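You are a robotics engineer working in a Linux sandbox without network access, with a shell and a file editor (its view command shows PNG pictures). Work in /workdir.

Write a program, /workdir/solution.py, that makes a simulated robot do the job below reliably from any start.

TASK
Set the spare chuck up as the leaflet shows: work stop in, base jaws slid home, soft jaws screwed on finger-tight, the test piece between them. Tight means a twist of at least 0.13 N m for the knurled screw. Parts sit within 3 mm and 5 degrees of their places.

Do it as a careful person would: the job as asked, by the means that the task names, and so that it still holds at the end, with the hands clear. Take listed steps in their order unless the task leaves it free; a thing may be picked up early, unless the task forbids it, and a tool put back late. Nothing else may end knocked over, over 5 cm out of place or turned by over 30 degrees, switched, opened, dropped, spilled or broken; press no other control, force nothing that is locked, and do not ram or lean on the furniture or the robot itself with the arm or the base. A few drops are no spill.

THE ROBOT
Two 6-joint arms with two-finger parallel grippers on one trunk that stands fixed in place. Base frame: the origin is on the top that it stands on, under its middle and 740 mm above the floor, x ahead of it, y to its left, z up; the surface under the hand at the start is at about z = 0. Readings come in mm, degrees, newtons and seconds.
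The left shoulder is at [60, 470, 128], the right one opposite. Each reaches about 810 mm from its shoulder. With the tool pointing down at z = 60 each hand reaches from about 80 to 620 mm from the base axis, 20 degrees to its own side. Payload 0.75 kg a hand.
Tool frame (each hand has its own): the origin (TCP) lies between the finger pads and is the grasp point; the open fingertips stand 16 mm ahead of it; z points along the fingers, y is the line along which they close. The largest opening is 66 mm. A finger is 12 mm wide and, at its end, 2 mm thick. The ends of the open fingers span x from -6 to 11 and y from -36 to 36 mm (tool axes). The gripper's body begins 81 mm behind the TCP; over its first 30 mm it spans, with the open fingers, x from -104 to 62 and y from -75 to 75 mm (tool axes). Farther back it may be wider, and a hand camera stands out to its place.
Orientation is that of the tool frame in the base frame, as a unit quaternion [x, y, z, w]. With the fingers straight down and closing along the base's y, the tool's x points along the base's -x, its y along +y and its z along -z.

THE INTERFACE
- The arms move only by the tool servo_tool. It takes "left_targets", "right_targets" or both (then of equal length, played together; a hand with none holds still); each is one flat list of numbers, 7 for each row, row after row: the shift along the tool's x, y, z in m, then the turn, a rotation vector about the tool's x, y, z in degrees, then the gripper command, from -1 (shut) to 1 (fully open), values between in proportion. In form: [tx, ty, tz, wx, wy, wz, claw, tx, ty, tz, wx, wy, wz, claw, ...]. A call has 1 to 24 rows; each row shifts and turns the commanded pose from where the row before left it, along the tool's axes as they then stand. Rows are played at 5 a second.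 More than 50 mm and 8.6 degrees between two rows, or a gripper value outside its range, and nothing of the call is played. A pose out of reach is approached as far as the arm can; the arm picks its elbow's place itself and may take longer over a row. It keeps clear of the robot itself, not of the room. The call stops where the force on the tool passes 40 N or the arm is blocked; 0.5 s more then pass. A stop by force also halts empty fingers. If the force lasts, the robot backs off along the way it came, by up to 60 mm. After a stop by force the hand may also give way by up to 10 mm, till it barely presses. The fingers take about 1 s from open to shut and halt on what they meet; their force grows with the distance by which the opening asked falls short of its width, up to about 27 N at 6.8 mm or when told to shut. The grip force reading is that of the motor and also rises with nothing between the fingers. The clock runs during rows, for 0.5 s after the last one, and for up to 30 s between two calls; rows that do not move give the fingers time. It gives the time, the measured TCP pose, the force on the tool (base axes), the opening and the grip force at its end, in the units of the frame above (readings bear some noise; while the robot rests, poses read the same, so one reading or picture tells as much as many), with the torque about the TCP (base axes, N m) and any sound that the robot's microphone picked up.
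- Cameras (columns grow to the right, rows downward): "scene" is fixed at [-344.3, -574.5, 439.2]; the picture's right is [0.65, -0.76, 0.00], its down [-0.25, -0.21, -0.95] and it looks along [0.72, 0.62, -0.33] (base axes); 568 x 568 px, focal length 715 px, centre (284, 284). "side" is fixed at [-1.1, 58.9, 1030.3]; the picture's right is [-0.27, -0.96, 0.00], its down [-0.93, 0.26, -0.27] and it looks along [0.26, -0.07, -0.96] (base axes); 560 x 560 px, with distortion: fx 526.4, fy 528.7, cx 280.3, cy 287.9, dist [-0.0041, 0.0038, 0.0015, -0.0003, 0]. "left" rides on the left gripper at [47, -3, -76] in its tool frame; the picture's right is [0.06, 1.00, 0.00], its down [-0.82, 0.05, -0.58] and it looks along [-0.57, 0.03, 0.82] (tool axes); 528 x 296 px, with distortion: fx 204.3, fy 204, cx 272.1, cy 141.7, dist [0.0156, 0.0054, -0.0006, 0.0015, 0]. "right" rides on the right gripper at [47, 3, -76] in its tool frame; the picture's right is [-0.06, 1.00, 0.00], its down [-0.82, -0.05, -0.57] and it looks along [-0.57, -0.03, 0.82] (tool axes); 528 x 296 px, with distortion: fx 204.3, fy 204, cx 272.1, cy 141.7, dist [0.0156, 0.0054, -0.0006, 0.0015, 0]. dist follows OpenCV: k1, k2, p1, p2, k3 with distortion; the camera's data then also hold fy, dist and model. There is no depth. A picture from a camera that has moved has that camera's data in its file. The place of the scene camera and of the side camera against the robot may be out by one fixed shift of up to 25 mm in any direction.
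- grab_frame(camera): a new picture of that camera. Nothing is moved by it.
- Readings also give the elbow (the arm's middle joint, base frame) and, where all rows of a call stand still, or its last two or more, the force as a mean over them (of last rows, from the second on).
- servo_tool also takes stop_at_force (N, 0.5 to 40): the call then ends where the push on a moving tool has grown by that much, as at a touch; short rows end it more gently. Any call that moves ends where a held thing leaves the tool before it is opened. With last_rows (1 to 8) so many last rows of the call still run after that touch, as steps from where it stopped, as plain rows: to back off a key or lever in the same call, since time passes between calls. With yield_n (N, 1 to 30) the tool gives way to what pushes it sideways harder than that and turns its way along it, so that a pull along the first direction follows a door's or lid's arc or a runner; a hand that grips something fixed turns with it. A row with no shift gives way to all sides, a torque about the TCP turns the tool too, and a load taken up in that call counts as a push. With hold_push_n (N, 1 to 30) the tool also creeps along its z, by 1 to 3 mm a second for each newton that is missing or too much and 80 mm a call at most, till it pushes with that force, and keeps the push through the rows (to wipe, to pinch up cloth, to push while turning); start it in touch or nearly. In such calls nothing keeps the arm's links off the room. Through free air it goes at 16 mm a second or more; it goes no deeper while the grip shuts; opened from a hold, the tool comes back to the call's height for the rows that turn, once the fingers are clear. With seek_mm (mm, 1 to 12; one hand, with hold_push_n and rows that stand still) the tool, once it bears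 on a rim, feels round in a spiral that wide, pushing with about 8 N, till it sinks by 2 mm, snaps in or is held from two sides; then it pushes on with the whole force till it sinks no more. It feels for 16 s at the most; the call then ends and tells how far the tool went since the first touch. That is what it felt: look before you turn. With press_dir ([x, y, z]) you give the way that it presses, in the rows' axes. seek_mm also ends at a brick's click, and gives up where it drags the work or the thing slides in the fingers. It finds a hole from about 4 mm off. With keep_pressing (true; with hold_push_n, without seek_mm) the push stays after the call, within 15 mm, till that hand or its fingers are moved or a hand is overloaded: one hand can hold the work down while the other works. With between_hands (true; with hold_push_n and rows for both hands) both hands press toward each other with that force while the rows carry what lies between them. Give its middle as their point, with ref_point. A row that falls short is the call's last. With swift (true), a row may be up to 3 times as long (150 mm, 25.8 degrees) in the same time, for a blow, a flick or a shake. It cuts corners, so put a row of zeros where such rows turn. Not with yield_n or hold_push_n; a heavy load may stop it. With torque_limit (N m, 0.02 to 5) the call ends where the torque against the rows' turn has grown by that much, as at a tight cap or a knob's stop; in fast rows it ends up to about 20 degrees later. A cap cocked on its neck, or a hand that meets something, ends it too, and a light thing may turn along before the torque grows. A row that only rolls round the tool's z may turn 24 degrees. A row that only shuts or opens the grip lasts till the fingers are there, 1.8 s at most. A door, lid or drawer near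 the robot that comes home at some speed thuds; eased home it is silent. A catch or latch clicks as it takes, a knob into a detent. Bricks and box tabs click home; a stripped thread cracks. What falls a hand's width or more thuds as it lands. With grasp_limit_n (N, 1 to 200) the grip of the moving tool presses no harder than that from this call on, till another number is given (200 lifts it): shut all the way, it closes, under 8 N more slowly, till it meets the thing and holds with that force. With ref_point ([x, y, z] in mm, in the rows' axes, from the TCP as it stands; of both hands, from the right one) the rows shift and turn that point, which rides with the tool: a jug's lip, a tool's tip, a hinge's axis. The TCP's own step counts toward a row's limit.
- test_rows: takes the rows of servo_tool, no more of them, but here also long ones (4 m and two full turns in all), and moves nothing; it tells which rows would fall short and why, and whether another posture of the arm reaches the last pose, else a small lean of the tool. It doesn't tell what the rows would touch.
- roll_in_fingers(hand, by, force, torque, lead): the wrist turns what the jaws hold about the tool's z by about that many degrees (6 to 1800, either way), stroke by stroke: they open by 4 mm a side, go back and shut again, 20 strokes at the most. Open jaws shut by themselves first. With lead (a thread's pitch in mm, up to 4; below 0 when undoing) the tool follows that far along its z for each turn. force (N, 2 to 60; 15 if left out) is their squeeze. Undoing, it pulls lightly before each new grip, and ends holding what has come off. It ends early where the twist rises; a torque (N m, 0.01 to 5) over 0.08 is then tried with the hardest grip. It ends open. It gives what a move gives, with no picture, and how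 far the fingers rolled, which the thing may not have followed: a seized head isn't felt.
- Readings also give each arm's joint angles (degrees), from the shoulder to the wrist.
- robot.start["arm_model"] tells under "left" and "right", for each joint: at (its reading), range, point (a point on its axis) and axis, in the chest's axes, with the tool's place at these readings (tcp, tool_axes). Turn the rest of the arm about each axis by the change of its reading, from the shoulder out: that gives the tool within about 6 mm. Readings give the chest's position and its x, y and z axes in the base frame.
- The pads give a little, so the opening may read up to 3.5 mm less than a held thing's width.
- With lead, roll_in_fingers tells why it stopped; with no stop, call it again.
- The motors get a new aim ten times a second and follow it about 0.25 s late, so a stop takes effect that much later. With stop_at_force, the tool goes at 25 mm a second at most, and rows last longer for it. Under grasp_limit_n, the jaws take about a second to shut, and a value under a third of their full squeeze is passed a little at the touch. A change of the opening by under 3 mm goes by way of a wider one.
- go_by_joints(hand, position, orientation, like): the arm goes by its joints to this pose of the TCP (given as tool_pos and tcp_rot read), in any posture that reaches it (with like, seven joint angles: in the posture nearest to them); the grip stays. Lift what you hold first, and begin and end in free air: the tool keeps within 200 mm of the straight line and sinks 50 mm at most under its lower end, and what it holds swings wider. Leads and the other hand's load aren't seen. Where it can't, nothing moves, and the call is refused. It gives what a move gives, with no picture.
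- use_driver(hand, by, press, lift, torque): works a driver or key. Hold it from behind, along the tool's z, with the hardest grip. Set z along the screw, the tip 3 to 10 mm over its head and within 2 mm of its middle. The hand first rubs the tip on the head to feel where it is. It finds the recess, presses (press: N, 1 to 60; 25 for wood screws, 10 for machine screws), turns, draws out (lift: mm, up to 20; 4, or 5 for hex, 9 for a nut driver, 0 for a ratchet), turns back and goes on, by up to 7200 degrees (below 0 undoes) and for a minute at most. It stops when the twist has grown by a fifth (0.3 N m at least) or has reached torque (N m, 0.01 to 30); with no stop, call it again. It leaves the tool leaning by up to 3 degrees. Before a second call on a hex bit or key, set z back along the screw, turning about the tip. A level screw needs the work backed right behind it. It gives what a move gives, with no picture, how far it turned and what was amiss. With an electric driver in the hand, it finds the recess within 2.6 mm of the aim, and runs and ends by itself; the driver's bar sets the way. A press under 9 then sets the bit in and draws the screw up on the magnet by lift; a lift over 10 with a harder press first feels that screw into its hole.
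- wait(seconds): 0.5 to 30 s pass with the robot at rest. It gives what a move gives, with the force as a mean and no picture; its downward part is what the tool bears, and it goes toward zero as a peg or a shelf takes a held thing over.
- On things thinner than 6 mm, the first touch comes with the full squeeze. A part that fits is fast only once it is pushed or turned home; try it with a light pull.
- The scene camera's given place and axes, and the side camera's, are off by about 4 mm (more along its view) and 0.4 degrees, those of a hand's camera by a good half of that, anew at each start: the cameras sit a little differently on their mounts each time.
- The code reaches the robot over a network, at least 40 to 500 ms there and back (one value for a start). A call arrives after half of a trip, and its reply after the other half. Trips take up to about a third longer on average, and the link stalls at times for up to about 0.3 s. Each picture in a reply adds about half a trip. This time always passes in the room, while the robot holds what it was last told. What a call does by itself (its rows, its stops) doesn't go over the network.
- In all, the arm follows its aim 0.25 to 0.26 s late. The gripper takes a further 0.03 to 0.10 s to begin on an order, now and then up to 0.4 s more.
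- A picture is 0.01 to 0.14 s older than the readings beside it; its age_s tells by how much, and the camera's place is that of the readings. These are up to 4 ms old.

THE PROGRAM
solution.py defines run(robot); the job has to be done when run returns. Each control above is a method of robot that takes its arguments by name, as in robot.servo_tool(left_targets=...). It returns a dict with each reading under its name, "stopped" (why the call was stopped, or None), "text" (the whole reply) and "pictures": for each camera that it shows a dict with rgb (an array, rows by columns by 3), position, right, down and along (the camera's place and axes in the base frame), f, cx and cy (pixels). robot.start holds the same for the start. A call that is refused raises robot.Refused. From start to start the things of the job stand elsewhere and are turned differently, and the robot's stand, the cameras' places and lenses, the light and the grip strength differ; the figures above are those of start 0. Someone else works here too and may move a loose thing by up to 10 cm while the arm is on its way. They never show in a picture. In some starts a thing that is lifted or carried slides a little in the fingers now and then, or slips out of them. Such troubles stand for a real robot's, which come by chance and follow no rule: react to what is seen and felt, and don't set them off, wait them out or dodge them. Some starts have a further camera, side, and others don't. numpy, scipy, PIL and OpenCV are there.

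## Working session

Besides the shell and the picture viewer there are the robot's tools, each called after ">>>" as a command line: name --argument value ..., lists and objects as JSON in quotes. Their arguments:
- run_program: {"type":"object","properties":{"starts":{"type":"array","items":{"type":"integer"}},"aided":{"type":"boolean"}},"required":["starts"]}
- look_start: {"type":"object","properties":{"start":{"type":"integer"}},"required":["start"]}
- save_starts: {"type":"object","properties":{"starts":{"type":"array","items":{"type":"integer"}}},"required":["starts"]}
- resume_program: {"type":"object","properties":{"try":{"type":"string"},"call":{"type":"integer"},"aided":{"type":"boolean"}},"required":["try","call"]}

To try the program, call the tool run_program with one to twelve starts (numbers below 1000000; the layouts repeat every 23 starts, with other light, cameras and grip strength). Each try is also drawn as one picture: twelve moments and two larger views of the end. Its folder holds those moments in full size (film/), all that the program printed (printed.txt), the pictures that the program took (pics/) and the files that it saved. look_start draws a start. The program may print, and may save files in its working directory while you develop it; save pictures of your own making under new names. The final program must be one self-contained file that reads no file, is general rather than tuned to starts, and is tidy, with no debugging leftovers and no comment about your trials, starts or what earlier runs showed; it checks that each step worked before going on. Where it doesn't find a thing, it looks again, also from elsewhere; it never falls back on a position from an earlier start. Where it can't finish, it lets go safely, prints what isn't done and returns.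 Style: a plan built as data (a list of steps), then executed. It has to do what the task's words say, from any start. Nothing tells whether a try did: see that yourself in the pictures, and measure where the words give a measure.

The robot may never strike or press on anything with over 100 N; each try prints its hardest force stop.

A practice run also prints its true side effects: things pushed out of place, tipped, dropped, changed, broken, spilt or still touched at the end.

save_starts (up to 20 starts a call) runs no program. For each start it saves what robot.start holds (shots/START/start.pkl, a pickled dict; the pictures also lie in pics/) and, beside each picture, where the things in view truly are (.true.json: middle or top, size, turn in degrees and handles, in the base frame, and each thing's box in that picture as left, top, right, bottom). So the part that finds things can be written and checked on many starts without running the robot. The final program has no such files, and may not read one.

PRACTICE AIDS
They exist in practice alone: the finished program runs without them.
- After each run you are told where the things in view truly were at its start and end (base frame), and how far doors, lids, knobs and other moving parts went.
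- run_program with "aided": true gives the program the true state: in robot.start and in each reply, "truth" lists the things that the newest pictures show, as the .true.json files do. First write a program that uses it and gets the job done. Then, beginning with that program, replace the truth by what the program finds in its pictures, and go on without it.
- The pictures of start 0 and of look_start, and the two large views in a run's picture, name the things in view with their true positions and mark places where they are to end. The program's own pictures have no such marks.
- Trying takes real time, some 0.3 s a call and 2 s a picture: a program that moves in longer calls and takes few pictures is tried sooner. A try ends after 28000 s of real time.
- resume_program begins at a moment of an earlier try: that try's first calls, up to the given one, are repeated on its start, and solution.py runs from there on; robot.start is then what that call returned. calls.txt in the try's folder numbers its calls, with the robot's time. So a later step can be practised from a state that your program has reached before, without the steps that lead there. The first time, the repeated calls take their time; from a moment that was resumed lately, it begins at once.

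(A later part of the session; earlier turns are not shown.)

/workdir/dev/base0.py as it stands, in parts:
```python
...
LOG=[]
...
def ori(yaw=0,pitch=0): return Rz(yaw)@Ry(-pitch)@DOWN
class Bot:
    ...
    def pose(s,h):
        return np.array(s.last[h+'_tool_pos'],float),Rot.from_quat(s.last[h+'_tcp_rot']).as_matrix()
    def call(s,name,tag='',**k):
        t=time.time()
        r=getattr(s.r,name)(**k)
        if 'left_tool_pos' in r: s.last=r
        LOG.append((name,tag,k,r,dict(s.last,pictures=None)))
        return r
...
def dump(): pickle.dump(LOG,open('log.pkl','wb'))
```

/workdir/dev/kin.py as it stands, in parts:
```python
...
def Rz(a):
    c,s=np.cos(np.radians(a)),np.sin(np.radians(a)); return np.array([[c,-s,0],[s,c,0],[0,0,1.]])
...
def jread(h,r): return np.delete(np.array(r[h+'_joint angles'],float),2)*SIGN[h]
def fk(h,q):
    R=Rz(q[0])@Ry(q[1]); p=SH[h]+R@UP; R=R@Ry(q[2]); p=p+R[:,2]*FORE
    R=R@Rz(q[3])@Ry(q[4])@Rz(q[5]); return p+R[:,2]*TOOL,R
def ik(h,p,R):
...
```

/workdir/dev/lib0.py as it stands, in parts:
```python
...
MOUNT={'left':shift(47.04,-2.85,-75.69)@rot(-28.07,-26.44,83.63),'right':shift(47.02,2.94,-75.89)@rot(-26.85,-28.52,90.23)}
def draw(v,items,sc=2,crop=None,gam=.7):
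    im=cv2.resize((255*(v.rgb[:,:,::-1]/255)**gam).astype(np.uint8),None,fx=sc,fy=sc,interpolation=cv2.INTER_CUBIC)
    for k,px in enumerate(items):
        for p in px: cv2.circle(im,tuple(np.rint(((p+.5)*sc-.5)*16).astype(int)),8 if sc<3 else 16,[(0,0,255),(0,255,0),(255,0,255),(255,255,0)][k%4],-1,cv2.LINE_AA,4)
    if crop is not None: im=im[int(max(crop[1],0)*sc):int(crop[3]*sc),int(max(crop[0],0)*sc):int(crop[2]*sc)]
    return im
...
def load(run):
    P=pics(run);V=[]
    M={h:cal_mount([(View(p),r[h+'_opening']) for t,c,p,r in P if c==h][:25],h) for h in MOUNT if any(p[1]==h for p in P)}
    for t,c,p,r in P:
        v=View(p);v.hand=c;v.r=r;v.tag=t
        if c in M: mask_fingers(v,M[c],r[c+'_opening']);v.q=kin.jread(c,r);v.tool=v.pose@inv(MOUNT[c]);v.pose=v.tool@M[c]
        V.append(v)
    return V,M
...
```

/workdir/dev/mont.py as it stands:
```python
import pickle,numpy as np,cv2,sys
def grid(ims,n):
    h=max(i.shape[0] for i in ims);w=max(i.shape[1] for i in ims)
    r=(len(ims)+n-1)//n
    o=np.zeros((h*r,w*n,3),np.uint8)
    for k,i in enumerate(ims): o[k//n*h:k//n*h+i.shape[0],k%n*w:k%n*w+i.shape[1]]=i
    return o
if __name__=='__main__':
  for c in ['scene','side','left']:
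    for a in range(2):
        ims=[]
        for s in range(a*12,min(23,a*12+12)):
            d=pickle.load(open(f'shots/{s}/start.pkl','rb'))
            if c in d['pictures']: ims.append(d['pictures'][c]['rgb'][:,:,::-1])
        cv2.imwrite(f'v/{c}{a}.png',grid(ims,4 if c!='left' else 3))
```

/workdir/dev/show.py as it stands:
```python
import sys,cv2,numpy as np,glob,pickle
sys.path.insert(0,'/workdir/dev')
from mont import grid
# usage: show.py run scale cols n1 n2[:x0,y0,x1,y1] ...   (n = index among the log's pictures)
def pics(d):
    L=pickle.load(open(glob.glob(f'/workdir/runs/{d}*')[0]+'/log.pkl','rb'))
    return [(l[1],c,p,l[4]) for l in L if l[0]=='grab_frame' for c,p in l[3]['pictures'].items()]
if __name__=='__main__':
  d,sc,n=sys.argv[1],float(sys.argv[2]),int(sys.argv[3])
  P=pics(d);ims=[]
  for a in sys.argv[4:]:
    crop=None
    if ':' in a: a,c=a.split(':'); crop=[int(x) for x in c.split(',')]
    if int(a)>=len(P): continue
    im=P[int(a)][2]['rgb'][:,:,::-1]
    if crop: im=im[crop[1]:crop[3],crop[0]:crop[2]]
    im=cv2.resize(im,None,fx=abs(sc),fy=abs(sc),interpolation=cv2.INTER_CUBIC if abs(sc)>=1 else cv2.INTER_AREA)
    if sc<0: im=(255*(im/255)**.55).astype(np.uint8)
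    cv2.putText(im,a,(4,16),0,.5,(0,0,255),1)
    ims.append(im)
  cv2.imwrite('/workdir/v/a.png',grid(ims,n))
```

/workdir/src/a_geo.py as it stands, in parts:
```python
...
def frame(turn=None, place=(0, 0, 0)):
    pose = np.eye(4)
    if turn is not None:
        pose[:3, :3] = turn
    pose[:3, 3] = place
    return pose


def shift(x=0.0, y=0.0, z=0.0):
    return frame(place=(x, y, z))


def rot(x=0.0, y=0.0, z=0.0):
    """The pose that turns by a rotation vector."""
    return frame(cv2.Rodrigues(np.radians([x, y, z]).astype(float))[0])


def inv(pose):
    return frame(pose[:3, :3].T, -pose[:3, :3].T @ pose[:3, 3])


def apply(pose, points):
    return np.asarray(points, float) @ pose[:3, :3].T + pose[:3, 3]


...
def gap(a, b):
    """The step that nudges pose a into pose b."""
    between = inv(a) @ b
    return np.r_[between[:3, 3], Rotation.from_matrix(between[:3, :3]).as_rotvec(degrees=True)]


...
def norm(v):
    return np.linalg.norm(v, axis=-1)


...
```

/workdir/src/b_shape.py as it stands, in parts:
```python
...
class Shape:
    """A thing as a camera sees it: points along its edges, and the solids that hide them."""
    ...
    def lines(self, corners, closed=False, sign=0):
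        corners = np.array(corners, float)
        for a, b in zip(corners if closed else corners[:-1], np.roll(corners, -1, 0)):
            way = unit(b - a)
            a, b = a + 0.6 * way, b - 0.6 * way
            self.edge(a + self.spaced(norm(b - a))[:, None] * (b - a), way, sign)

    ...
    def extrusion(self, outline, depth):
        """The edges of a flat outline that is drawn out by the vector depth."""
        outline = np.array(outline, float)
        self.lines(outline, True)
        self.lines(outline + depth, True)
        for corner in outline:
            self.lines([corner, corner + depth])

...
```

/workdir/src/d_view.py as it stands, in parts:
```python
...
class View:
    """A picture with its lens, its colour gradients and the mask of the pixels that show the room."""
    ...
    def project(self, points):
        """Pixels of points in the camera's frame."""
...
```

View /workdir/v/a.png

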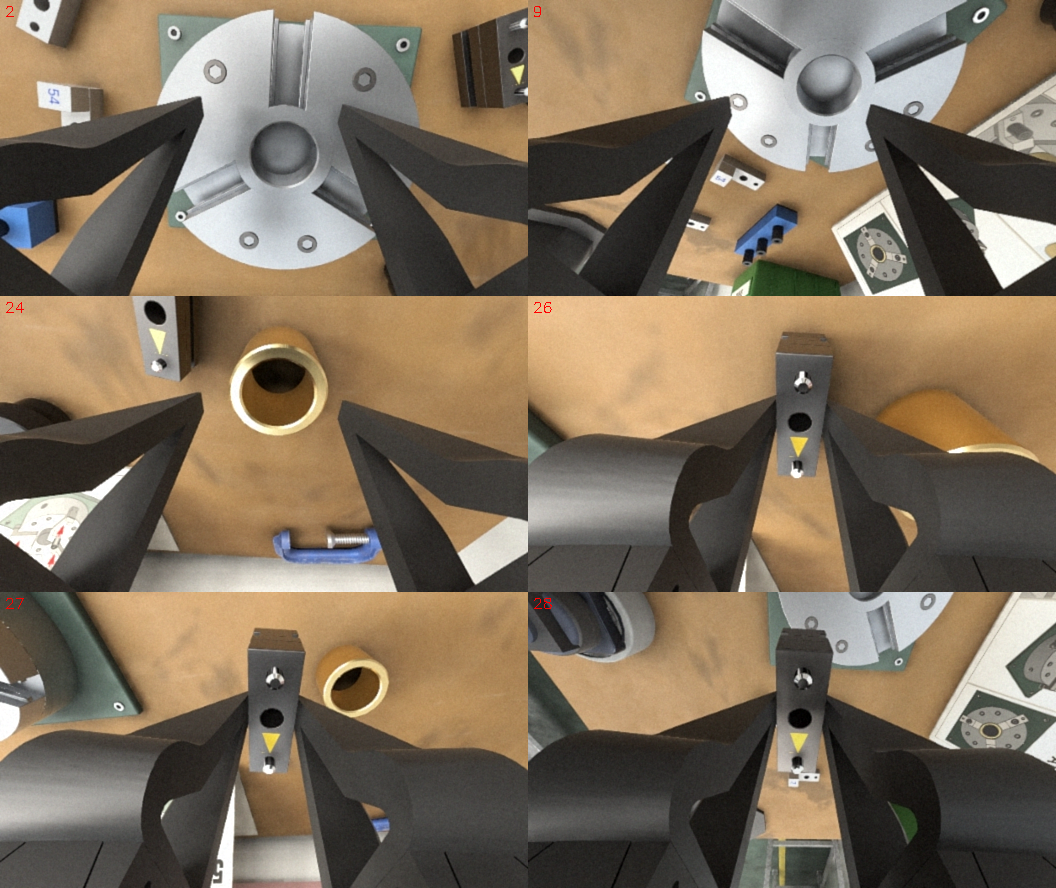

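```bash
cd /workdir/dev && cat > g1.py <<'E'
from lib0 import *
import json
d=pickle.load(open('../shots/3/start.pkl','rb'))
print({k:v for k,v in d.items() if k.startswith('left')}); print({k:v for k,v in d['pictures']['left'].items() if k!='rgb'})
C=pickle.load(open('chucks.pkl','rb'))
for s in range(23):
    d=pickle.load(open(f'../shots/{s}/start.pkl','rb'));T={}
    for cam in d['pictures']:
        for t in json.load(open(f'../shots/{s}/pics/000_{cam}.true.json'))['things']: T[t['name'],tuple(t['centre'])]=t
    parts=[t for t in T.values() if t['name'] in('base jaw','soft jaw','knurled screw','test piece','work stop')]
    o=''
    for t in T.values():
        if t['name'] not in ('base jaw','soft jaw','knurled screw','test piece','work stop','screw holder'):
            B=inv(shift(*t['centre'])@rot(z=t['yaw']))
            D=[(norm(np.maximum(abs(apply(B,p['centre']))[:2]-np.array(t['size'][:2])/2,0)),p['name']) for p in parts]
            o+=f" {t['name'][:4]}{t['centre'][0]:.0f},{t['centre'][1]:.0f},{t['yaw']:.0f} d{min(D)[0]:.0f}{min(D)[1][:2]}"
    G=[gap(frame(Rotation.from_quat(d[h+'_tcp_rot']).as_matrix(),d[h+'_tool_pos']),View(d['pictures'][h]).pose@inv(MOUNT[h])) for h in MOUNT]
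    print(s,len(parts),np.round(C[s][:2]),o,'pole %.0f'%min(norm(np.array(p['centre'][:2])) for p in parts),G[0].round(1))
E
python3 g1.py
```

```text
{'left_tool_pos': [290.6, 6.3, 238.2], 'left_tcp_rot': [0.001, 1.0, 0.006, -0.002], 'left_contact_force': [0.2, -0.8, 0.7], 'left_ft_torque': [-0.01, 0.02, -0.01], 'left_opening': 66.1, 'left_finger_force': 0.2, 'left_joint angles': [63.6, 47.0, 0.0, 13.2, 0.0, 120.6, 63.5], 'left_elbow': [176.0, 237.1, 289.1]}
{'position': array([244.2,   2.1, 314.2]), 'right': array([-0.06,  1.  ,  0.01]), 'down': array([0.82, 0.04, 0.57]), 'along': array([ 0.57,  0.04, -0.82]), 'f': 204.3, 'cx': 272.1, 'cy': 141.7, 'fy': 204.0, 'dist': array([ 0.02,  0.01, -0.  ,  0.  ,  0.  ]), 'model': 'radial', 'age_s': 0.054}
0 11 [284.  47.]  part535,-440,-90 d84kn leaf570,34,-90 d56wo pole 231 [ 0.1  0.5 -0.1 -0.  -0.   0. ]
1 11 [184.  47.]  leaf446,35,-85 d62wo part435,-440,-90 d136so pole 160 [-0.6 -0.5  0.1 -0.   0.  -0.1]
2 11 [284.  97.]  leaf569,108,-90 d38kn part535,-390,-90 d128kn pole 221 [ 0.9  0.   0.2 -0.  -0.1  0. ]
3 11 [286.  39.]  leaf566,-5,-89 d62kn part535,-440,-90 d107kn pole 190 [-0.1 -0.6 -0.   0.   0.2  0. ]
4 11 [335.  -0.]  pole 302 [-0.4  0.6 -0.2  0.  -0.  -0. ]
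5 11 [235.   3.]  part485,-490,-90 d109so leaf519,12,-90 d58wo pole 218 [ 0.1  0.6 -0.2  0.   0.  -0.1]
6 11 [184. 100.]  leaf464,90,-90 d68kn part435,-390,-90 d105kn pole 105 [-0.  -0.4  0.1  0.   0.  -0. ]
7 11 [285.  -2.]  leaf569,0,-90 d62wo part535,-490,-90 d158kn pole 227 [-0.3 -0.7  0.  -0.  -0.  -0.1]
8 11 [328.  87.]  leaf595,77,-86 d42wo part585,-390,-90 d79kn pole 253 [ 0.5 -0.2  0.2 -0.1 -0.   0. ]
9 11 [185. -50.]  g cl495,390,-80 d122te part435,-540,-90 d103kn leaf461,-42,-89 d46wo pole 119 [ 0.  -0.5  0.1  0.1 -0.  -0. ]
10 11 [331.  46.]  leaf619,50,-90 d40kn part585,-440,-90 d110so pole 314 [ 0.  -0.7  0.   0.1  0.   0.1]
11 11 [285.   1.]  g cl595,440,-80 d97te part535,-490,-90 d107kn leaf565,-88,-90 d50kn pole 243 [ 0.3  0.5 -0.  -0.1 -0.  -0.1]
12 11 [234.  46.]  leaf519,50,-90 d52kn part485,-440,-90 d178kn pole 200 [ 0.5  0.6  0.  -0.  -0.   0. ]
13 11 [285.  98.]  part535,-390,-90 d77kn leaf566,90,-90 d54wo pole 187 [ 0.1  0.7 -0.1 -0.  -0.1  0. ]
14 11 [235.  47.]  leaf514,37,-92 d76te part485,-440,-90 d149kn pole 176 [-0.3 -0.7 -0.3 -0.   0.  -0. ]
15 11 [233.  48.]  leaf493,70,-90 d45te part485,-440,-90 d113kn pole 144 [-0.6 -0.6  0.3  0.   0.  -0.1]
16 11 [284.  45.]  leaf569,50,-90 d50wo part535,-440,-90 d161kn pole 259 [-0.7  0.3  0.   0.1 -0.  -0. ]
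17 11 [332.  97.]  leaf619,100,-90 d50wo part585,-390,-90 d140kn pole 293 [-0.1  0.5 -0.   0.1 -0.1 -0. ]
18 11 [234.  48.]  leaf508,27,-86 d89wo part485,-440,-90 d90kn pole 212 [ 0.7  0.5 -0.1 -0.   0.  -0. ]
19 11 [235. 100.]  part485,-390,-90 d128kn leaf511,32,-89 d87kn pole 176 [ 0.1  0.6  0.  -0.1 -0.   0.1]
20 11 [184.  -0.]  g cl495,440,-80 d114te part435,-490,-90 d81kn leaf433,44,-93 d61te pole 203 [-0.7 -0.4 -0.2  0.   0.   0.1]
21 11 [234.  48.]  leaf506,40,-92 d56kn part485,-440,-90 d93kn pole 174 [ 0.2 -0.6 -0.   0.  -0.   0. ]
22 11 [334.  53.]  leaf608,55,-93 d86wo part585,-440,-90 d110kn pole 177 [ 0.4  0.4  0.  -0.1 -0.   0. ]
```

```bash
cd /workdir/dev && cat > g2.py <<'E'
from lib0 import *
ims=[]
def body():
    s=Shape(4)
    for x0,x1,y,z0,z1 in [(-104,62,75,-111,-81)]:
        s.extrusion([(x0,-y,z0),(x1,-y,z0),(x1,y,z0),(x0,y,z0)],(0,0,z1-z0))
    s.lines([(0,0,17),(0,0,-200)])
    return s
P=pics('005')
L=[(pickle.load(open(f'../shots/{s}/start.pkl','rb')),c) for s,c in [(0,'scene'),(9,'scene'),(0,'side')]]
L=[(d['pictures'][c],d) for d,c in L]+[(P[i][2],P[i][3]) for i in (37,38,39)]
for p,r in L:
    v=View(p);T=frame(Rotation.from_quat(r['left_tcp_rot']).as_matrix(),r['left_tool_pos'])
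    px=v.project(apply(inv(v.pose)@T,body().points));lo=np.maximum(px.min(0)-25,0);hi=np.minimum(px.max(0)+25,v.rgb.shape[1::-1])
    im=draw(v,[px],3,(*lo,*hi),.5);k=400/max(im.shape);ims.append(cv2.resize(im,None,fx=k,fy=k,interpolation=cv2.INTER_AREA))
cv2.imwrite('../v/a.png',grid(ims,3))
E
rm -f ../v/a.png; python3 g2.py
```

```text
(no output)
```

View /workdir/v/a.png

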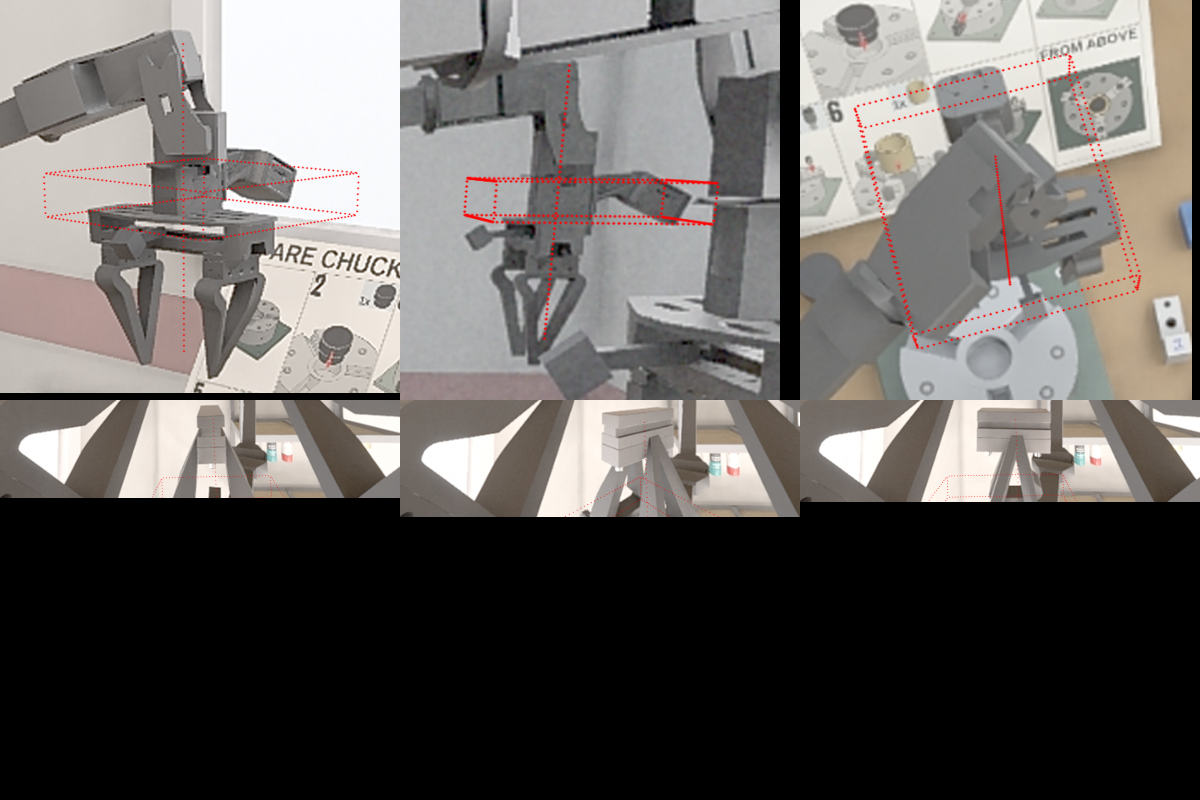

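```bash
cd /workdir/dev && cat > e5.py <<'E'
def run(robot):
    b=Bot(robot);h='left'
    np.set_printoptions(precision=2,suppress=True,linewidth=200)
    aim=[ik(h,*b.pose(h))]
    def now(): return ik(h,*b.pose(h))
    def play(qs,tag,**k):
        rows=[];p,R=fk(h,aim[0])
        for q in qs:
            p1,R1=fk(h,q);rows+=[*(R.T@(p1-p)/1000),*Rot.from_matrix(R.T@R1).as_rotvec(degrees=True),-.4];p,R=p1,R1
        r=b.call('servo_tool',tag,left_targets=[float(x) for x in rows],**k);aim[0]=qs[-1];LOG[-1]+=(aim[0],now());return r
    def to(q,n,tag,rest=0,**k): return play([aim[0]+(q-aim[0])*min(1,(i+1)/n) for i in range(n+rest)],tag,**k)
    def pm(tag):
        for s in (1,-1,1,-1): to(aim[0]+s*np.array([2,4,2,2,2,2]),3,tag)
    try:
        pm('start')
        for p,R in [([250,200,150],ori(0,0)),([330,30,150],ori(-90,0))]:
            r=b.call('go_by_joints','gbj',hand=h,position=p,orientation=[float(x) for x in Rot.from_matrix(R).as_quat()]);aim[0]=ik(h,p,R);LOG[-1]+=(aim[0],now())
            pm('after')
        print(r['text'][:300])
        for n in (1,6,12):
            for s in (1,-1): to(aim[0]+s*np.array([1,3,1.5,1,1,1]),n,'n%d'%n);to(aim[0],1,'rest')
        to(aim[0]+np.array([1,3,1.5,1,1,1]),3,'pre')
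        for i in range(14): to(aim[0]+np.array([.03,.1,.05,.05,.05,.05]),1,'small')
        for i in range(8):
            q=aim[0]+.03;play([q-np.array([1,3.2,1.5,1,1,1])*k for k in (1,1,.5,0)],'reapp')
        q=ik(h,[330,30,70],ori(-90,0));r=to(q,12,'force',stop_at_force=15);print(r['stopped'],r['text'][:200])
        to(aim[0],2,'rest');to(aim[0]-np.array([0,6,0,0,0,0]),3,'up');pm('post')
    finally: dump()
E
cat kin.py base0.py e5.py > ../solution.py
```

```text
(no output)
```

>>> run_program --starts '[0,1,2]' --aided true

```text
start 0: the program ran to its end; ended at 74 s after 56 calls; force stops 0; side effects: none; picture: runs/007_start0/film.png
truly, at the start (base frame, mm): work stop middle [418.0, 185.0, 17.0], turned -116.0 degrees; base jaw middle [218.0, 205.0, 21.0], turned -159.0 degrees; soft jaw middle [186.0, -137.0, 15.0], turned -27.0 degrees; base jaw middle [217.0, 273.0, 21.0], turned 140.0 degrees; soft jaw middle [282.0, -127.0, 15.0], turned -6.0 degrees; base jaw middle [330.0, 320.0, 21.0], turned 170.0 degrees; soft jaw middle [252.0, -280.0, 15.0], turned -1.0 degrees; test piece middle [361.0, 384.0, 24.0], turned -95.0 degrees; knurled screw middle [377.0, -195.0, 25.0], turned -93.0 degrees; knurled screw middle [374.0, -245.0, 25.0], turned -93.0 degrees; knurled screw middle [372.0, -294.0, 25.0], turned -93.0 degrees; screw holder middle [374.0, -245.0, 12.0], turned -93.0 degrees; parts bin middle [535.0, -440.0, 63.0], turned -90.0 degrees; leaflet middle [570.0, 34.0, 133.0], turned -90.0 degrees
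truly, at the end (base frame, mm): work stop middle [418.0, 185.0, 17.0], turned -116.0 degrees; base jaw middle [218.0, 205.0, 21.0], turned -159.0 degrees; soft jaw middle [186.0, -137.0, 15.0], turned -27.0 degrees; base jaw middle [217.0, 273.0, 21.0], turned 140.0 degrees; soft jaw middle [282.0, -127.0, 15.0], turned -6.0 degrees; base jaw middle [330.0, 320.0, 21.0], turned 170.0 degrees; soft jaw middle [252.0, -280.0, 15.0], turned -1.0 degrees; test piece middle [361.0, 384.0, 24.0], turned -95.0 degrees; knurled screw middle [377.0, -195.0, 25.0], turned -93.0 degrees; knurled screw middle [374.0, -245.0, 25.0], turned -93.0 degrees; knurled screw middle [372.0, -294.0, 25.0], turned -93.0 degrees; leaflet middle [570.0, 34.0, 133.0], turned -90.0 degrees; screw holder middle [374.0, -245.0, 12.0], turned -93.0 degrees; parts bin middle [535.0, -440.0, 63.0], turned -90.0 degrees
time: 14.8
left_tool_pos: [330.4, 32.4, 143.6]
left_tcp_rot: [0.705, 0.709, 0.002, -0.006]
left_contact_force: [-2.1, 6.0, -1.3]
left_ft_torque: [-0.11, -0.08, 0.03]
left_opening: 19.4
left_finger_force: 0.0
left_joint angles: [58.3, 33.9, 0.0, 56.1, -0.1, 90.8, -31.3]
left_elbow: [174.1, 285.0, 344
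stopped in row 6 (left hand): the force on the tool changed by as much as was asked; the commanded pose now lies on the row's line, as far along as the tool got time: 66.1
left_tool_pos: [338.6, 51.7, 85.8]
left_tcp_rot: [0.705, 0.707, 0.03, -0.058]
left_contact_force: [-1.3, 1.5, -1.5]
left_ft_torque: [-0.11, -0.06, -0.01]
left_opening: 19.4
left_finger_forc

start 1: the program ran to its end; ended at 69 s after 56 calls; force stops 0; side effects: none; picture: runs/007_start1/film.png
truly, at the start (base frame, mm): work stop middle [271.0, 212.0, 17.0], turned -116.0 degrees; base jaw middle [171.0, 241.0, 21.0], turned 176.0 degrees; soft jaw middle [120.0, -106.0, 15.0], turned -88.0 degrees; base jaw middle [67.0, 229.0, 21.0], turned 150.0 degrees; soft jaw middle [177.0, -178.0, 15.0], turned -5.0 degrees; base jaw middle [139.0, 313.0, 21.0], turned 2.0 degrees; soft jaw middle [197.0, -302.0, 15.0], turned -87.0 degrees; test piece middle [319.0, 350.0, 24.0], turned -88.0 degrees; knurled screw middle [252.0, -104.0, 25.0], turned -87.0 degrees; knurled screw middle [254.0, -154.0, 25.0], turned -87.0 degrees; knurled screw middle [257.0, -204.0, 25.0], turned -87.0 degrees; leaflet middle [446.0, 35.0, 133.0], turned -85.0 degrees; parts bin middle [435.0, -440.0, 63.0], turned -90.0 degrees; screw holder middle [254.0, -154.0, 12.0], turned -87.0 degrees
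truly, at the end (base frame, mm): work stop middle [271.0, 212.0, 17.0], turned -116.0 degrees; base jaw middle [171.0, 241.0, 21.0], turned 176.0 degrees; soft jaw middle [120.0, -106.0, 15.0], turned -88.0 degrees; base jaw middle [67.0, 229.0, 21.0], turned 150.0 degrees; soft jaw middle [177.0, -178.0, 15.0], turned -5.0 degrees; base jaw middle [139.0, 313.0, 21.0], turned 2.0 degrees; soft jaw middle [197.0, -302.0, 15.0], turned -87.0 degrees; test piece middle [319.0, 350.0, 24.0], turned -88.0 degrees; knurled screw middle [252.0, -104.0, 25.0], turned -87.0 degrees; knurled screw middle [254.0, -154.0, 25.0], turned -87.0 degrees; knurled screw middle [257.0, -204.0, 25.0], turned -87.0 degrees; leaflet middle [446.0, 35.0, 133.0], turned -85.0 degrees; screw holder middle [254.0, -154.0, 12.0], turned -87.0 degrees; parts bin middle [435.0, -440.0, 63.0], turned -90.0 degrees
time: 14.5
left_tool_pos: [329.8, 32.3, 143.7]
left_tcp_rot: [0.705, 0.709, 0.001, -0.007]
left_contact_force: [-3.9, 5.9, -1.1]
left_ft_torque: [-0.08, -0.11, 0.03]
left_opening: 20.0
left_finger_force: 0.1
left_joint angles: [58.3, 34.1, 0.0, 55.9, 0.0, 90.9, -31.4]
left_elbow: [173.8, 285.2, 343.
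None time: 62.0
left_tool_pos: [329.5, 34.3, 45.9]
left_tcp_rot: [0.707, 0.707, 0.008, -0.025]
left_contact_force: [3.0, -5.3, -0.8]
left_ft_torque: [0.08, 0.02, 0.03]
left_opening: 20.0
left_finger_force:

start 2: the program ran to its end; ended at 75 s after 56 calls; force stops 0; side effects: none; picture: runs/007_start2/film.png
truly, at the start (base frame, mm): work stop middle [425.0, 243.0, 17.0], turned -91.0 degrees; base jaw middle [227.0, 250.0, 21.0], turned 30.0 degrees; soft jaw middle [212.0, -62.0, 15.0], turned -1.0 degrees; base jaw middle [313.0, 259.0, 21.0], turned 178.0 degrees; soft jaw middle [307.0, -137.0, 15.0], turned -4.0 degrees; base jaw middle [297.0, 310.0, 21.0], turned 178.0 degrees; soft jaw middle [295.0, -204.0, 15.0], turned 8.0 degrees; test piece middle [363.0, 436.0, 24.0], turned -81.0 degrees; knurled screw middle [434.0, -87.0, 25.0], turned -92.0 degrees; knurled screw middle [432.0, -137.0, 25.0], turned -92.0 degrees; knurled screw middle [430.0, -187.0, 25.0], turned -92.0 degrees; screw holder middle [432.0, -137.0, 12.0], turned -92.0 degrees; leaflet middle [569.0, 108.0, 133.0], turned -90.0 degrees; parts bin middle [535.0, -390.0, 63.0], turned -90.0 degrees
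truly, at the end (base frame, mm): work stop middle [425.0, 243.0, 17.0], turned -91.0 degrees; base jaw middle [227.0, 250.0, 21.0], turned 30.0 degrees; soft jaw middle [212.0, -62.0, 15.0], turned -1.0 degrees; base jaw middle [313.0, 259.0, 21.0], turned 178.0 degrees; soft jaw middle [307.0, -137.0, 15.0], turned -4.0 degrees; base jaw middle [297.0, 310.0, 21.0], turned 178.0 degrees; soft jaw middle [295.0, -204.0, 15.0], turned 8.0 degrees; test piece middle [363.0, 436.0, 24.0], turned -81.0 degrees; knurled screw middle [434.0, -87.0, 25.0], turned -92.0 degrees; knurled screw middle [432.0, -137.0, 25.0], turned -92.0 degrees; knurled screw middle [430.0, -187.0, 25.0], turned -92.0 degrees; leaflet middle [569.0, 108.0, 133.0], turned -90.0 degrees; screw holder middle [432.0, -137.0, 12.0], turned -92.0 degrees; parts bin middle [535.0, -390.0, 63.0], turned -90.0 degrees
time: 15.0
left_tool_pos: [330.6, 32.9, 143.2]
left_tcp_rot: [0.703, 0.711, 0.002, -0.006]
left_contact_force: [-2.4, 4.5, -1.8]
left_ft_torque: [-0.08, -0.09, 0.02]
left_opening: 20.2
left_finger_force: 0.1
left_joint angles: [58.3, 33.9, 0.0, 56.3, -0.2, 90.6, -31.2]
left_elbow: [173.9, 286.1, 344
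stopped in row 7 (left hand): the force on the tool changed by as much as was asked; the commanded pose now lies on the row's line, as far along as the tool got time: 67.3
left_tool_pos: [338.6, 51.2, 86.4]
left_tcp_rot: [0.704, 0.708, 0.029, -0.056]
left_contact_force: [-2.1, 3.3, -1.7]
left_ft_torque: [-0.09, -0.05, 0.04]
left_opening: 20.2
left_finger_forc
```

```bash
cd /workdir/dev && cat > g3.py <<'E'
import pickle,numpy as np
np.set_printoptions(precision=2,suppress=True,linewidth=200)
Ls=[pickle.load(open(f'../runs/007_start{s}/log.pkl','rb')) for s in (0,2)]
f=lambda a:' '.join('%4d'%round(100*x) for x in a)
for i,ls in enumerate(zip(*Ls)):
    print(ls[0][1].ljust(6),' |'.join(f(l[5]-l[6]) for l in ls), ls[0][3]['left_tool_pos'] if i>47 else '')
E
python3 g3.py
```

```text
start    27  113   -6   -7   54   52 |  16   55   59   20   10   43 
start   -11 -179  -10  -31  -42  -22 | -13 -134  -40  -23  -25  -43 
start    23  110    6   13   34   42 |  11   72   38   26   25   40 
start    -6 -136  -90  -42    1  -32 | -16 -124  -57  -17   -7  -32 
gbj      23 -181   -5   -1    5   34 |  11 -194   35   -5  -48   35 
after     5    6   11   18   38   27 |  12   -4   11   13   23   23 
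after   -36 -181  -83   -9  -25  -22 | -12 -193  -60  -31  -47    9 
after    14   -3   21   21   21   23 |  10  -21   25   23   19   19 
after   -26 -191  -68  -23  -49  -43 |  -9 -194  -61  -15  -43    6 
gbj     -15  -17  -94   -6   38   17 | -20   -8 -116   -6   52   45 
after    21  -25    1    3   22   17 |   9  -15  -41   16   45   22 
after   -17 -287  -32  -13  -26   -9 | -13 -259  -35   -9  -14    3 
after    18  -29  -13    3   40   23 |  17  -36   -5    6   28   38 
after   -18 -288  -74  -13  -30   -9 |  -6 -286  -67  -27  -30  -22 
n1       26    0  -29   10   42   36 |  15  -50   32   25   10    8 
rest     25   -4  -48    4   40   35 |  16  -55   27   16    7    9 
n1      -19 -268 -108  -24  -19  -11 | -16 -276  -78  -16  -26  -24 
rest    -17 -255  -95  -21   -8   -9 | -14 -276  -55  -10  -25  -14 
n6       25  -33    0    4   21   35 |   5  -48   19   30    0   14 
rest     23  -40    6    7   10   40 |   5  -53    9   21    1   22 
n6      -19 -309  -40  -27  -34   -3 |  -8 -257  -93  -31  -12   17 
rest    -18 -307  -24  -18  -39   -2 | -10 -248 -100  -23    0   14 
n12      13  -18  -19   13   27  -10 |  26  -29  -16    4   33   28 
rest      7  -22  -19   26   23   -8 |  23  -40   -3   -5   17   25 
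n12     -29 -302  -27    5  -46  -45 |  -2 -279  -38  -23  -30   14 
rest    -24 -295  -30    3  -40  -40 |   0 -269  -47  -25  -20   17 
pre      11   -9  -25   35   29   -4 |  10  -16  -14   22   35   19 
small    14   -9  -51    0   44    2 |  11  -26  -35   -7   30   31 
small    13  -19  -39   10   39    3 |  14  -28  -19    1   25   37 
small    16  -16  -37   17   42    8 |  15  -41  -20    4   12   40 
small     9  -19  -34   17   27  -13 |  21  -43   -6    1    5   48 
small    10  -18  -46   15   33   -2 |   8  -30  -42   20   30   37 
small    11   -8  -53   23   39    2 |  16  -41  -37   -8   37    7 
small    15  -46  -37  -14    1    8 |  19  -56  -33    2  -13    4 
small    16  -38  -27   -9    3   11 |  16  -52  -39    4   21    4 
small    19  -24  -38   -4   20   16 |  16  -46  -31    0   12    6 
small    18  -11  -52    3   30   18 |  18  -32  -37    5   24   10 
small    20  -10  -38   10   24   21 |  21  -34  -30    4   15   23 
small    19  -38  -32    4    5   15 |  20  -34  -34  -12   23   16 
small    19  -27  -33    8   15   17 |  19  -24  -58   -5   45   18 
small    20  -24  -23   16   11   20 |  10  -39  -50    4   -7   10 
reapp    14  -19   13   10   13   14 |  28    0  -49   -8   39   29 
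reapp    15  -22   27   12   12    6 |  23  -15  -10    5   26   24 
reapp    23   -8  -23   -6   51   17 |  28   -6  -36  -18   59   13 
reapp    11  -16   -7   18   46   -5 |  17  -10  -30    9   60   18 
reapp     6  -10  -29   27   37   -9 |  11  -26  -16   29   40   12 
reapp     8  -21    4   28   35   -8 |  31  -55   46    4   -3   32 
reapp    26  -43   37   -9   14   11 |  16  -34    2    0   41    2 
reapp    31  -31    5   -6   41   16 |  26  -45   36   -2    3   11 [338.2, 52.6, 94.7]
force  -135 -203  633 -195 -1153 -102 |-135 -190  624 -188 -1132  -86 [338.6, 51.7, 85.8]
rest   -136 -192  617 -198 -1137 -102 |-140 -190  629 -177 -1135  -92 [338.7, 51.8, 85.9]
up     -133 -629 1059 -184 -1374 -138 |-131 -579  958 -193 -1279 -110 [343.5, 43.0, 122.7]
post   -111 -206  756 -198 -1190 -154 |-113 -165  742 -194 -1150  -90 [351.3, 72.8, 100.7]
post   -142 -612 1026 -186 -1405 -148 |-142 -570  980 -195 -1357 -131 [343.0, 45.4, 122.6]
post    -99 -215  807 -207 -1236 -137 |-121 -165  737 -198 -1133  -98 [351.0, 72.0, 102.6]
post   -127 -617 1020 -208 -1400 -132 |-143 -566  968 -191 -1312 -138 [342.5, 45.1, 121.9]
```

```bash
cd /workdir/dev && cat > g4.py <<'E'
import pickle,numpy as np,kin
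from scipy.spatial.transform import Rotation as Rot
f=lambda a,k=100:' '.join('%4d'%round(k*x) for x in a)
L=pickle.load(open(f'../runs/007_start2/log.pkl','rb'))
for l in L[14:49]:
    r=l[3];p,R=kin.fk('left',l[5]);Q=Rot.from_quat(r['left_tcp_rot']).as_matrix()
    print(l[1].ljust(6),f(r['left_tool_pos']-p,10),'|',f(Rot.from_matrix(Q@R.T).as_rotvec(degrees=True)),'|',f(l[5]-kin.jread('left',r)),'|',f(r['left_contact_force'],1),r['time'])
L=pickle.load(open(f'../runs/006_start0/log.pkl','rb'))
print(*[f(l[3]['left_tool_pos']-l[5][0],10)+' '+l[1] for l in L if len(l)>5 and l[1] in('tiny10','x1','x-5')],sep='\n')
E
python3 g4.py
```

```text
n1      -10  -24  -29 |   -7   24   -6 |   23  -52   36   20    6   13 |    0   -1    1 21.6
rest    -10  -20  -36 |    9   24   -6 |   13  -62   36   10   -4   13 |    0   -1    1 22.6
n1        0   39 -288 |  332  186   -8 |  -17 -282  -74  -10  -34  -17 |    0    0   -1 23.5
rest      1   29 -276 |  308  178    0 |  -17 -272  -54  -10  -24  -17 |    2    1   -2 24.5
n6       -9  -13  -34 |    9   39   11 |    3  -52   16   30    6   13 |   -2    2    0 26.4
rest     -8   -8  -43 |   26   39   19 |    3  -62   16   20   -4   13 |    0    1    1 27.3
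n6       -2   38 -278 |  324  162   24 |   -7 -262  -94  -30  -14    3 |    1   -1   -1 29.3
rest     -2   36 -274 |  308  162   24 |   -7 -252  -84  -30   -4    3 |    0   -2   -1 30.2
n12     -18  -17  -35 |   10    7    1 |   23  -32  -14    0   26   23 |    0   -1    2 33.4
rest    -13  -13  -38 |   26    7    1 |   23  -32  -14    0   26   23 |    1    0    1 34.3
n12      -2   22 -270 |  308  162   16 |   -7 -282  -34  -20  -34    3 |    0   -1   -1 37.4
rest     -3   21 -266 |  300  154   16 |   -7 -272  -34  -20  -34    3 |    1   -3    0 38.4
pre     -10  -14  -23 |  -15   15   10 |   13  -22  -14   20   36   23 |    0    0    1 39.7
small    -8   -1  -41 |   31    8   19 |   16  -42  -19   -5   11   28 |   -1    2    0 40.6
small   -11   -7  -35 |   20    9   22 |   19  -32  -14  -10   16   33 |   -1    0    1 41.6
small   -15   -4  -47 |   41   26   24 |   12  -42  -19   -5    1   38 |   -2    3    0 42.5
small   -17   -9  -41 |   38   19   26 |   15  -42  -14    0    6   43 |    0    0    0 43.5
small   -15   -2  -49 |   27   36   30 |    8  -32  -49    5   31   38 |    2   -2    1 44.4
small   -11   -3  -56 |   39   15  -10 |   11  -42  -44  -10   36   -7 |   -2    2    0 45.4
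small   -25    7  -65 |   85   57  -15 |   14  -62  -19   -5  -29   -2 |   -3    5   -2 46.3
small   -19    0  -66 |   58   42  -13 |   17  -62  -34    0    6    3 |    1   -2    2 47.2
small   -17    0  -56 |   55   34  -11 |   20  -52  -29   -5   11    8 |   -1    2   -1 48.2
small   -19   -3  -47 |   35   27   -9 |   23  -42  -24    0   16   13 |    0    0    1 49.1
small   -21   -4  -45 |   40   27    2 |   26  -32  -39    5   21   18 |    1   -2    1 50.1
small   -15   -1  -47 |   45   12   -5 |   19  -32  -34  -10   26   13 |   -2    2    1 51.0
small   -17   -1  -50 |   34   13   -3 |   22  -22  -49   -5   41   18 |    0   -2    2 52.0
small   -21   15  -57 |   80   54    1 |    5  -52  -34    0  -24   13 |   -3    5   -1 52.9
reapp   -21   -7  -25 |   14   -5   -1 |   28    1  -51   -7   39   26 |   -1    1    0 54.4
reapp   -16  -16  -19 |   -3    0    0 |   21   -6  -28    6   42    9 |    0    0    1 56.0
reapp   -12  -15  -25 |   -5  -26  -18 |   24   -3  -35  -11   55   12 |    0   -1    2 57.5
reapp   -11  -17  -26 |  -21   -6    0 |   17  -10  -32   12   48   15 |    0    0    1 59.0
reapp   -13  -16  -32 |  -14   24    2 |   10  -27  -19   25   41    8 |   -1    1    1 60.6
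reapp   -16  -28  -26 |    9    5    0 |   33  -54   44   -2   -6   21 |    0    0    1 62.1
reapp    -5  -19  -30 |   -8   -5  -16 |   16  -31    7    1   37    4 |    0   -1    1 63.7
reapp   -12  -23  -23 |    7    0  -16 |   29  -48   40   -6    0    7 |   -1   -1    1 65.2
  -1    4  -68 tiny10
  -2    5  -63 tiny10
  -1    8  -60 tiny10
  -2    8  -56 tiny10
  -1    5  -53 tiny10
  -1    6  -50 tiny10
   9    6  -49 x1
  17    6  -49 x1
  25    6  -49 x1
  24    0  -47 x1
  25    7  -64 x1
  24    4  -62 x1
  19    3  -70 x1
  21    0  -70 x1
 -21    7  -68 x-5
 -19   -3  -18 x-5
 -23    7    9 x-5
 -21   12   49 x-5
 -21    9   56 x-5
 -24   10   51 x-5
```

```bash
cd /workdir/dev && python3 - <<'E'
s=open('e5.py').read()
i=s.index('    try:')
open('e6.py','w').write(s[:i]+'''    try:
        p,R=[285,100,150],ori(0,0)
        r=b.call('go_by_joints','gbj',hand=h,position=p,orientation=[float(x) for x in Rot.from_matrix(R).as_quat()]);aim[0]=ik(h,p,R);LOG[-1]+=(aim[0],now())
        c=np.array([0,-1.3,-.3,0,0,0]);E=np.eye(6)
        def centre():
            for i in range(2): to(now()+c,2,'centre')
        for j,d,n in [(4,.05,14),(0,.04,12),(1,.2,12)]:
            centre()
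            for i in range(n): to(aim[0]+d*E[j],1,'j%d'%(j+1))
        centre()
        for k in (1,-1,1,-1): to(aim[0]+k*3.5*E[1],6,'J2')
        centre()
        for k in (1,-1,1,-1): to(aim[0]+k*1.2*(E[3]+E[4]),3,'J45')
        centre()
        for k in (1,-1,1,-1): to(aim[0]+k*1.2*(E[3]+E[4]),20,'J45s')
    finally: dump()
''')
E
cat kin.py base0.py e6.py > ../solution.py
cat > g4.py <<'E'
import pickle,numpy as np,kin,sys,glob
f=lambda a,k=100:' '.join('%4d'%round(k*x) for x in a)
L=pickle.load(open(glob.glob(f'../runs/{sys.argv[1]}*/log.pkl')[0],'rb'))
for a,l in zip(L,L[1:]):
    r=l[3]
    print(l[1].ljust(6),f(np.subtract(r['left_tool_pos'],a[3]['left_tool_pos']),10),'|',f(kin.jread('left',r)-kin.jread('left',a[3]),10),'|',f(l[5]-l[6]),'|',f(r['left_contact_force'],1))
E
```

```text
(no output)
```

>>> run_program --starts '[2]' --aided true

```text
start 2: the program ran to its end; ended at 84 s after 63 calls; force stops 0; side effects: none; picture: runs/008_start2/film.png
truly, at the start (base frame, mm): work stop middle [425.0, 243.0, 17.0], turned -91.0 degrees; base jaw middle [227.0, 250.0, 21.0], turned 30.0 degrees; soft jaw middle [212.0, -62.0, 15.0], turned -1.0 degrees; base jaw middle [313.0, 259.0, 21.0], turned 178.0 degrees; soft jaw middle [307.0, -137.0, 15.0], turned -4.0 degrees; base jaw middle [297.0, 310.0, 21.0], turned 178.0 degrees; soft jaw middle [295.0, -204.0, 15.0], turned 8.0 degrees; test piece middle [363.0, 436.0, 24.0], turned -81.0 degrees; knurled screw middle [434.0, -87.0, 25.0], turned -92.0 degrees; knurled screw middle [432.0, -137.0, 25.0], turned -92.0 degrees; knurled screw middle [430.0, -187.0, 25.0], turned -92.0 degrees; screw holder middle [432.0, -137.0, 12.0], turned -92.0 degrees; leaflet middle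 [569.0, 108.0, 133.0], turned -90.0 degrees; parts bin middle [535.0, -390.0, 63.0], turned -90.0 degrees
truly, at the end (base frame, mm): work stop middle [425.0, 243.0, 17.0], turned -91.0 degrees; base jaw middle [227.0, 250.0, 21.0], turned 30.0 degrees; soft jaw middle [212.0, -62.0, 15.0], turned -1.0 degrees; base jaw middle [313.0, 259.0, 21.0], turned 178.0 degrees; soft jaw middle [307.0, -137.0, 15.0], turned -4.0 degrees; base jaw middle [297.0, 310.0, 21.0], turned 178.0 degrees; soft jaw middle [295.0, -204.0, 15.0], turned 8.0 degrees; test piece middle [363.0, 436.0, 24.0], turned -81.0 degrees; knurled screw middle [434.0, -87.0, 25.0], turned -92.0 degrees; knurled screw middle [432.0, -137.0, 25.0], turned -92.0 degrees; knurled screw middle [430.0, -187.0, 25.0], turned -92.0 degrees; leaflet middle [569.0, 108.0, 133.0], turned -90.0 degrees; screw holder middle [432.0, -137.0, 12.0], turned -92.0 degrees; parts bin middle [535.0, -390.0, 63.0], turned -90.0 degrees
```

```bash
cd /workdir/dev && python3 g4.py 008
```

```text
centre   -2    2    1 |    0   -1    1    0   -1    0 |    1 -124  -37    0    1    1 |    0   -1   -1
centre    0    0    0 |    1    0    0   -1    0    0 |    0 -130  -30    0    0    0 |    1   -1    0
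j5        0    0    0 |    0    0    0    0    0    0 |    0 -130  -30    0    5    0 |    1   -2    1
j5        0    1    0 |    0    0    1    0    0    0 |   -1 -128  -32    0   11   -1 |    1   -2    1
j5       -1    0   -1 |    0    0    0    0    0    0 |    0 -128  -35    0   18    0 |    1   -1    1
j5       -7   13    2 |    0    0    0    0    3    0 |    0 -116  -50   -2    0    1 |   -1    2   -2
j5        1   -1    2 |    0    0   -1    0    0    0 |   -3 -111  -53    4   13   -3 |   -2    1   -1
j5        0   -1    2 |   -1    0    0    0    0    0 |   -2 -112  -48    4   14   -3 |   -1    2    0
j5        3   -5    0 |    0    0    0    0    1    0 |   -2 -123  -31    4   13   -3 |   -1    1    0
j5        0   -1    1 |    0    0   -1    0    0    0 |   -1 -124  -27    4   16   -2 |    1    1    0
j5       -1    0    0 |    0    0    0    0    0    0 |    0 -123  -29    4   21   -1 |    0   -1    1
j5        0    0    1 |    0    0    0    0    0    0 |    0 -123  -27    4   25   -1 |    0    0    0
j5        0    0    0 |    0    0    0    0    0    0 |    0 -123  -27    4   30   -1 |   -1    0    0
j5       -1    0    0 |    0    0    0    0    0    0 |    1 -122  -29    4   35    0 |    0    0    0
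j5       -2    5    1 |    0    0    0    0    1    0 |   -2 -122  -27    8   23   -3 |    0    1   -2
j5       -1   -1    1 |    0   -1    0    0    1    0 |    0 -122  -25    8   26   -2 |    0    1   -1
centre   -3    2    2 |    0    0    0    0    0    0 |    2 -123  -37    0    0    2 |    0   -1    0
centre    0   -1    1 |    0    0    0    0    0    0 |    1 -131  -26    0   -3    1 |    1   -1    1
j1        1   -1    0 |    0    0    0    0   -1    0 |    2 -127  -32    6    9   -4 |    1   -2    1
j1       -1    1   -1 |    0    0    0    0    0    0 |    6 -125  -37    6   12   -3 |    1   -2    1
j1        3    2    0 |    1    0    1    0    0    1 |    5 -125  -38    6   12   -8 |    1   -2    0
j1        0    0    0 |    0    0    0    0    0    0 |    9 -125  -38    6   12   -8 |    1   -1    0
j1        1    1    1 |    0    0    0    0    0    0 |   11 -124  -37    6   11  -10 |    1   -1    0
j1        3    3    0 |    1    0    0    0    0    1 |   10 -122  -40    5   12  -15 |    0   -1    1
j1        2    1    0 |    0    0    0    0    0    0 |   11 -122  -40    5   11  -18 |    0   -1    1
j1        6    4    0 |    0    0    0    1    0   -4 |   13 -124  -37  -10    7    6 |    0    0    0
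j1        0    0    1 |    0   -1    0    0    0    0 |   17 -124  -35  -10    5    6 |   -1    0    0
j1        1    0    1 |    0    0    0    0    0    0 |   17 -118  -42   -4   16   12 |    0    0    0
j1        0    0    1 |    0    0    0    0    0    0 |   21 -117  -41   -4   14   12 |    1    0    0
j1        4    2    2 |    1    0    0    0    0    0 |   19 -117  -37   -4   10    6 |    0   -1    0
centre    1    0    1 |    0    0    0    0    0    0 |   -1 -131  -27    0   -2   -1 |   -1    1    0
centre    0   -1    1 |    0    0    0    0    0    0 |    1 -131  -26    0   -3    1 |   -1    1   -2
j2        0    0    1 |    0    0   -1    0    0    0 |    1 -111  -25    0   -4    1 |   -1   -1    1
j2        0    0    0 |    0    0    1    0    0    0 |    1  -91  -25    0   -4    1 |    0    0    1
j2        0    0   -1 |    0    0    0    0    0    0 |    1  -71  -26    0   -3    1 |    0    0    1
j2        0   -1   -1 |    0    0    0    0   -1    0 |    1  -53  -25    0   -2    1 |    0    0    0
j2       -1   -1   -1 |    0    0    0    0    0    0 |    0  -28  -35    6   13   -1 |    0    0    0
j2        0    1   -2 |    0    0    0   -1    0    0 |   -2  -17  -25   10   -4   -4 |    0    0    1
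j2       -3    5  -30 |    0    4    0    0    2    0 |    2  -40  -22    0  -25   14 |   -2    3   -2
j2        0    1   -7 |    0    1    0    0    0    0 |    4  -27  -24   -6  -25   17 |   -1    2    1
j2        2   -4   -6 |    0    1    0    0   -1    0 |    2  -12  -29    0   -6   14 |    0    1    1
j2        1    0  -29 |    0    3    1    0   -2    0 |   -1  -16  -50    4   24   10 |   -1    2    0
j2        0    2  -16 |    0    2    0    0    1    0 |   -3  -28  -35    5   -1    8 |   -1    2    0
j2        2   -4   -1 |    0    1    0    0   -1    0 |    0   -6  -39    2   17   11 |    0    0    1
centre   -3   -4   -2 |    0    0    0    0   -1    0 |   -1 -132  -31   16    7   -4 |    3   -3    2
centre   -1    1    0 |    0   -1    0    0    0    0 |    0 -127  -34    0    1    0 |    1    0    0
J2       -3    0 -184 |    0   25    1   -2   -1    1 |    3  -26  -27    1    1    3 |    0    1    1
J2        4    3   91 |    0  -12   -1    2    2   -1 |    2 -253  -31  -11   -4    4 |    0   -1   -2
J2       -4   -3  -92 |    0   12    0   -2   -1    0 |    3  -27  -28    1    3    3 |   -1    2    0
J2        6   -1  102 |    0  -13    0    2    0    1 |    0 -250  -16   -5  -13    1 |    1   -1   -2
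centre    1   -2    2 |    0    0   -1   -1    0    0 |   -2 -127  -31    6    7   -4 |    0    0    0
centre    0   -1    1 |    0    0    0    0    0    0 |    1 -131  -26    0   -3    1 |    1    0    0
J45       9   50    4 |    0    0    0   10   10   -1 |    3 -124  -35   18   20   12 |    0    1   -1
J45      -7  -48   -4 |    0    0    0   -9  -10    0 |    2 -126  -34  -10    6    4 |    1    0    0
J45       8   39    5 |    0    0    0    8    9    0 |    2 -126  -29   30   35    9 |    0    0   -1
J45     -13  -23    1 |    0    0    0   -7   -4    0 |    3 -123  -30  -24  -47    7 |   -1    2    0
centre    0   -2    2 |    0    0   -1    0    0    0 |    1 -132  -23    0   -5    1 |    2    0    0
centre    1   -1    0 |    0    0    0    0    0    0 |    0 -133  -26    0   -1    0 |    0   -1    1
J45s     10   54    7 |    1   -1    0   10   12    0 |   -4 -130  -25   21   -1    3 |    0   -1    0
J45s     -8  -50   -2 |   -1    0    0   -7  -11    0 |    6 -124  -29  -25   -5   11 |    0    0    1
J45s      5   44   11 |    0    0   -1    6   12    0 |    5 -122  -19   18    0   13 |    0    0    0
J45s     -4  -40   -3 |    0    0    0   -6   -9    0 |    5 -122  -18  -31  -28   11 |    0    1   -1
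```

```bash
cd /workdir/dev && python3 - <<'E'
s=open('e5.py').read().replace("-.4]","-1]")
i=s.index('    try:')
open('e7.py','w').write(s[:i]+'''    try:
        p,R=[287,50,150],ori(-62,0)
        r=b.call('go_by_joints','gbj',hand=h,position=p,orientation=[float(x) for x in Rot.from_matrix(R).as_quat()]);aim[0]=ik(h,p,R);LOG[-1]+=(aim[0],now())
        to(aim[0],5,'shut')
        p=np.array([287,50,79.]);to(ik(h,p,R),8,'in',3)
        for a in (-62,28):
            for d in (15,22,29,36,0,-15,-22,-29,-36,0): to(ik(h,p+Rz(a)[:,0]*d+[0,0,8],R),4,'%d/%d'%(a,d),3)
    finally: dump()
''')
E
cat kin.py base0.py e7.py > ../solution.py
```

```text
(no output)
```

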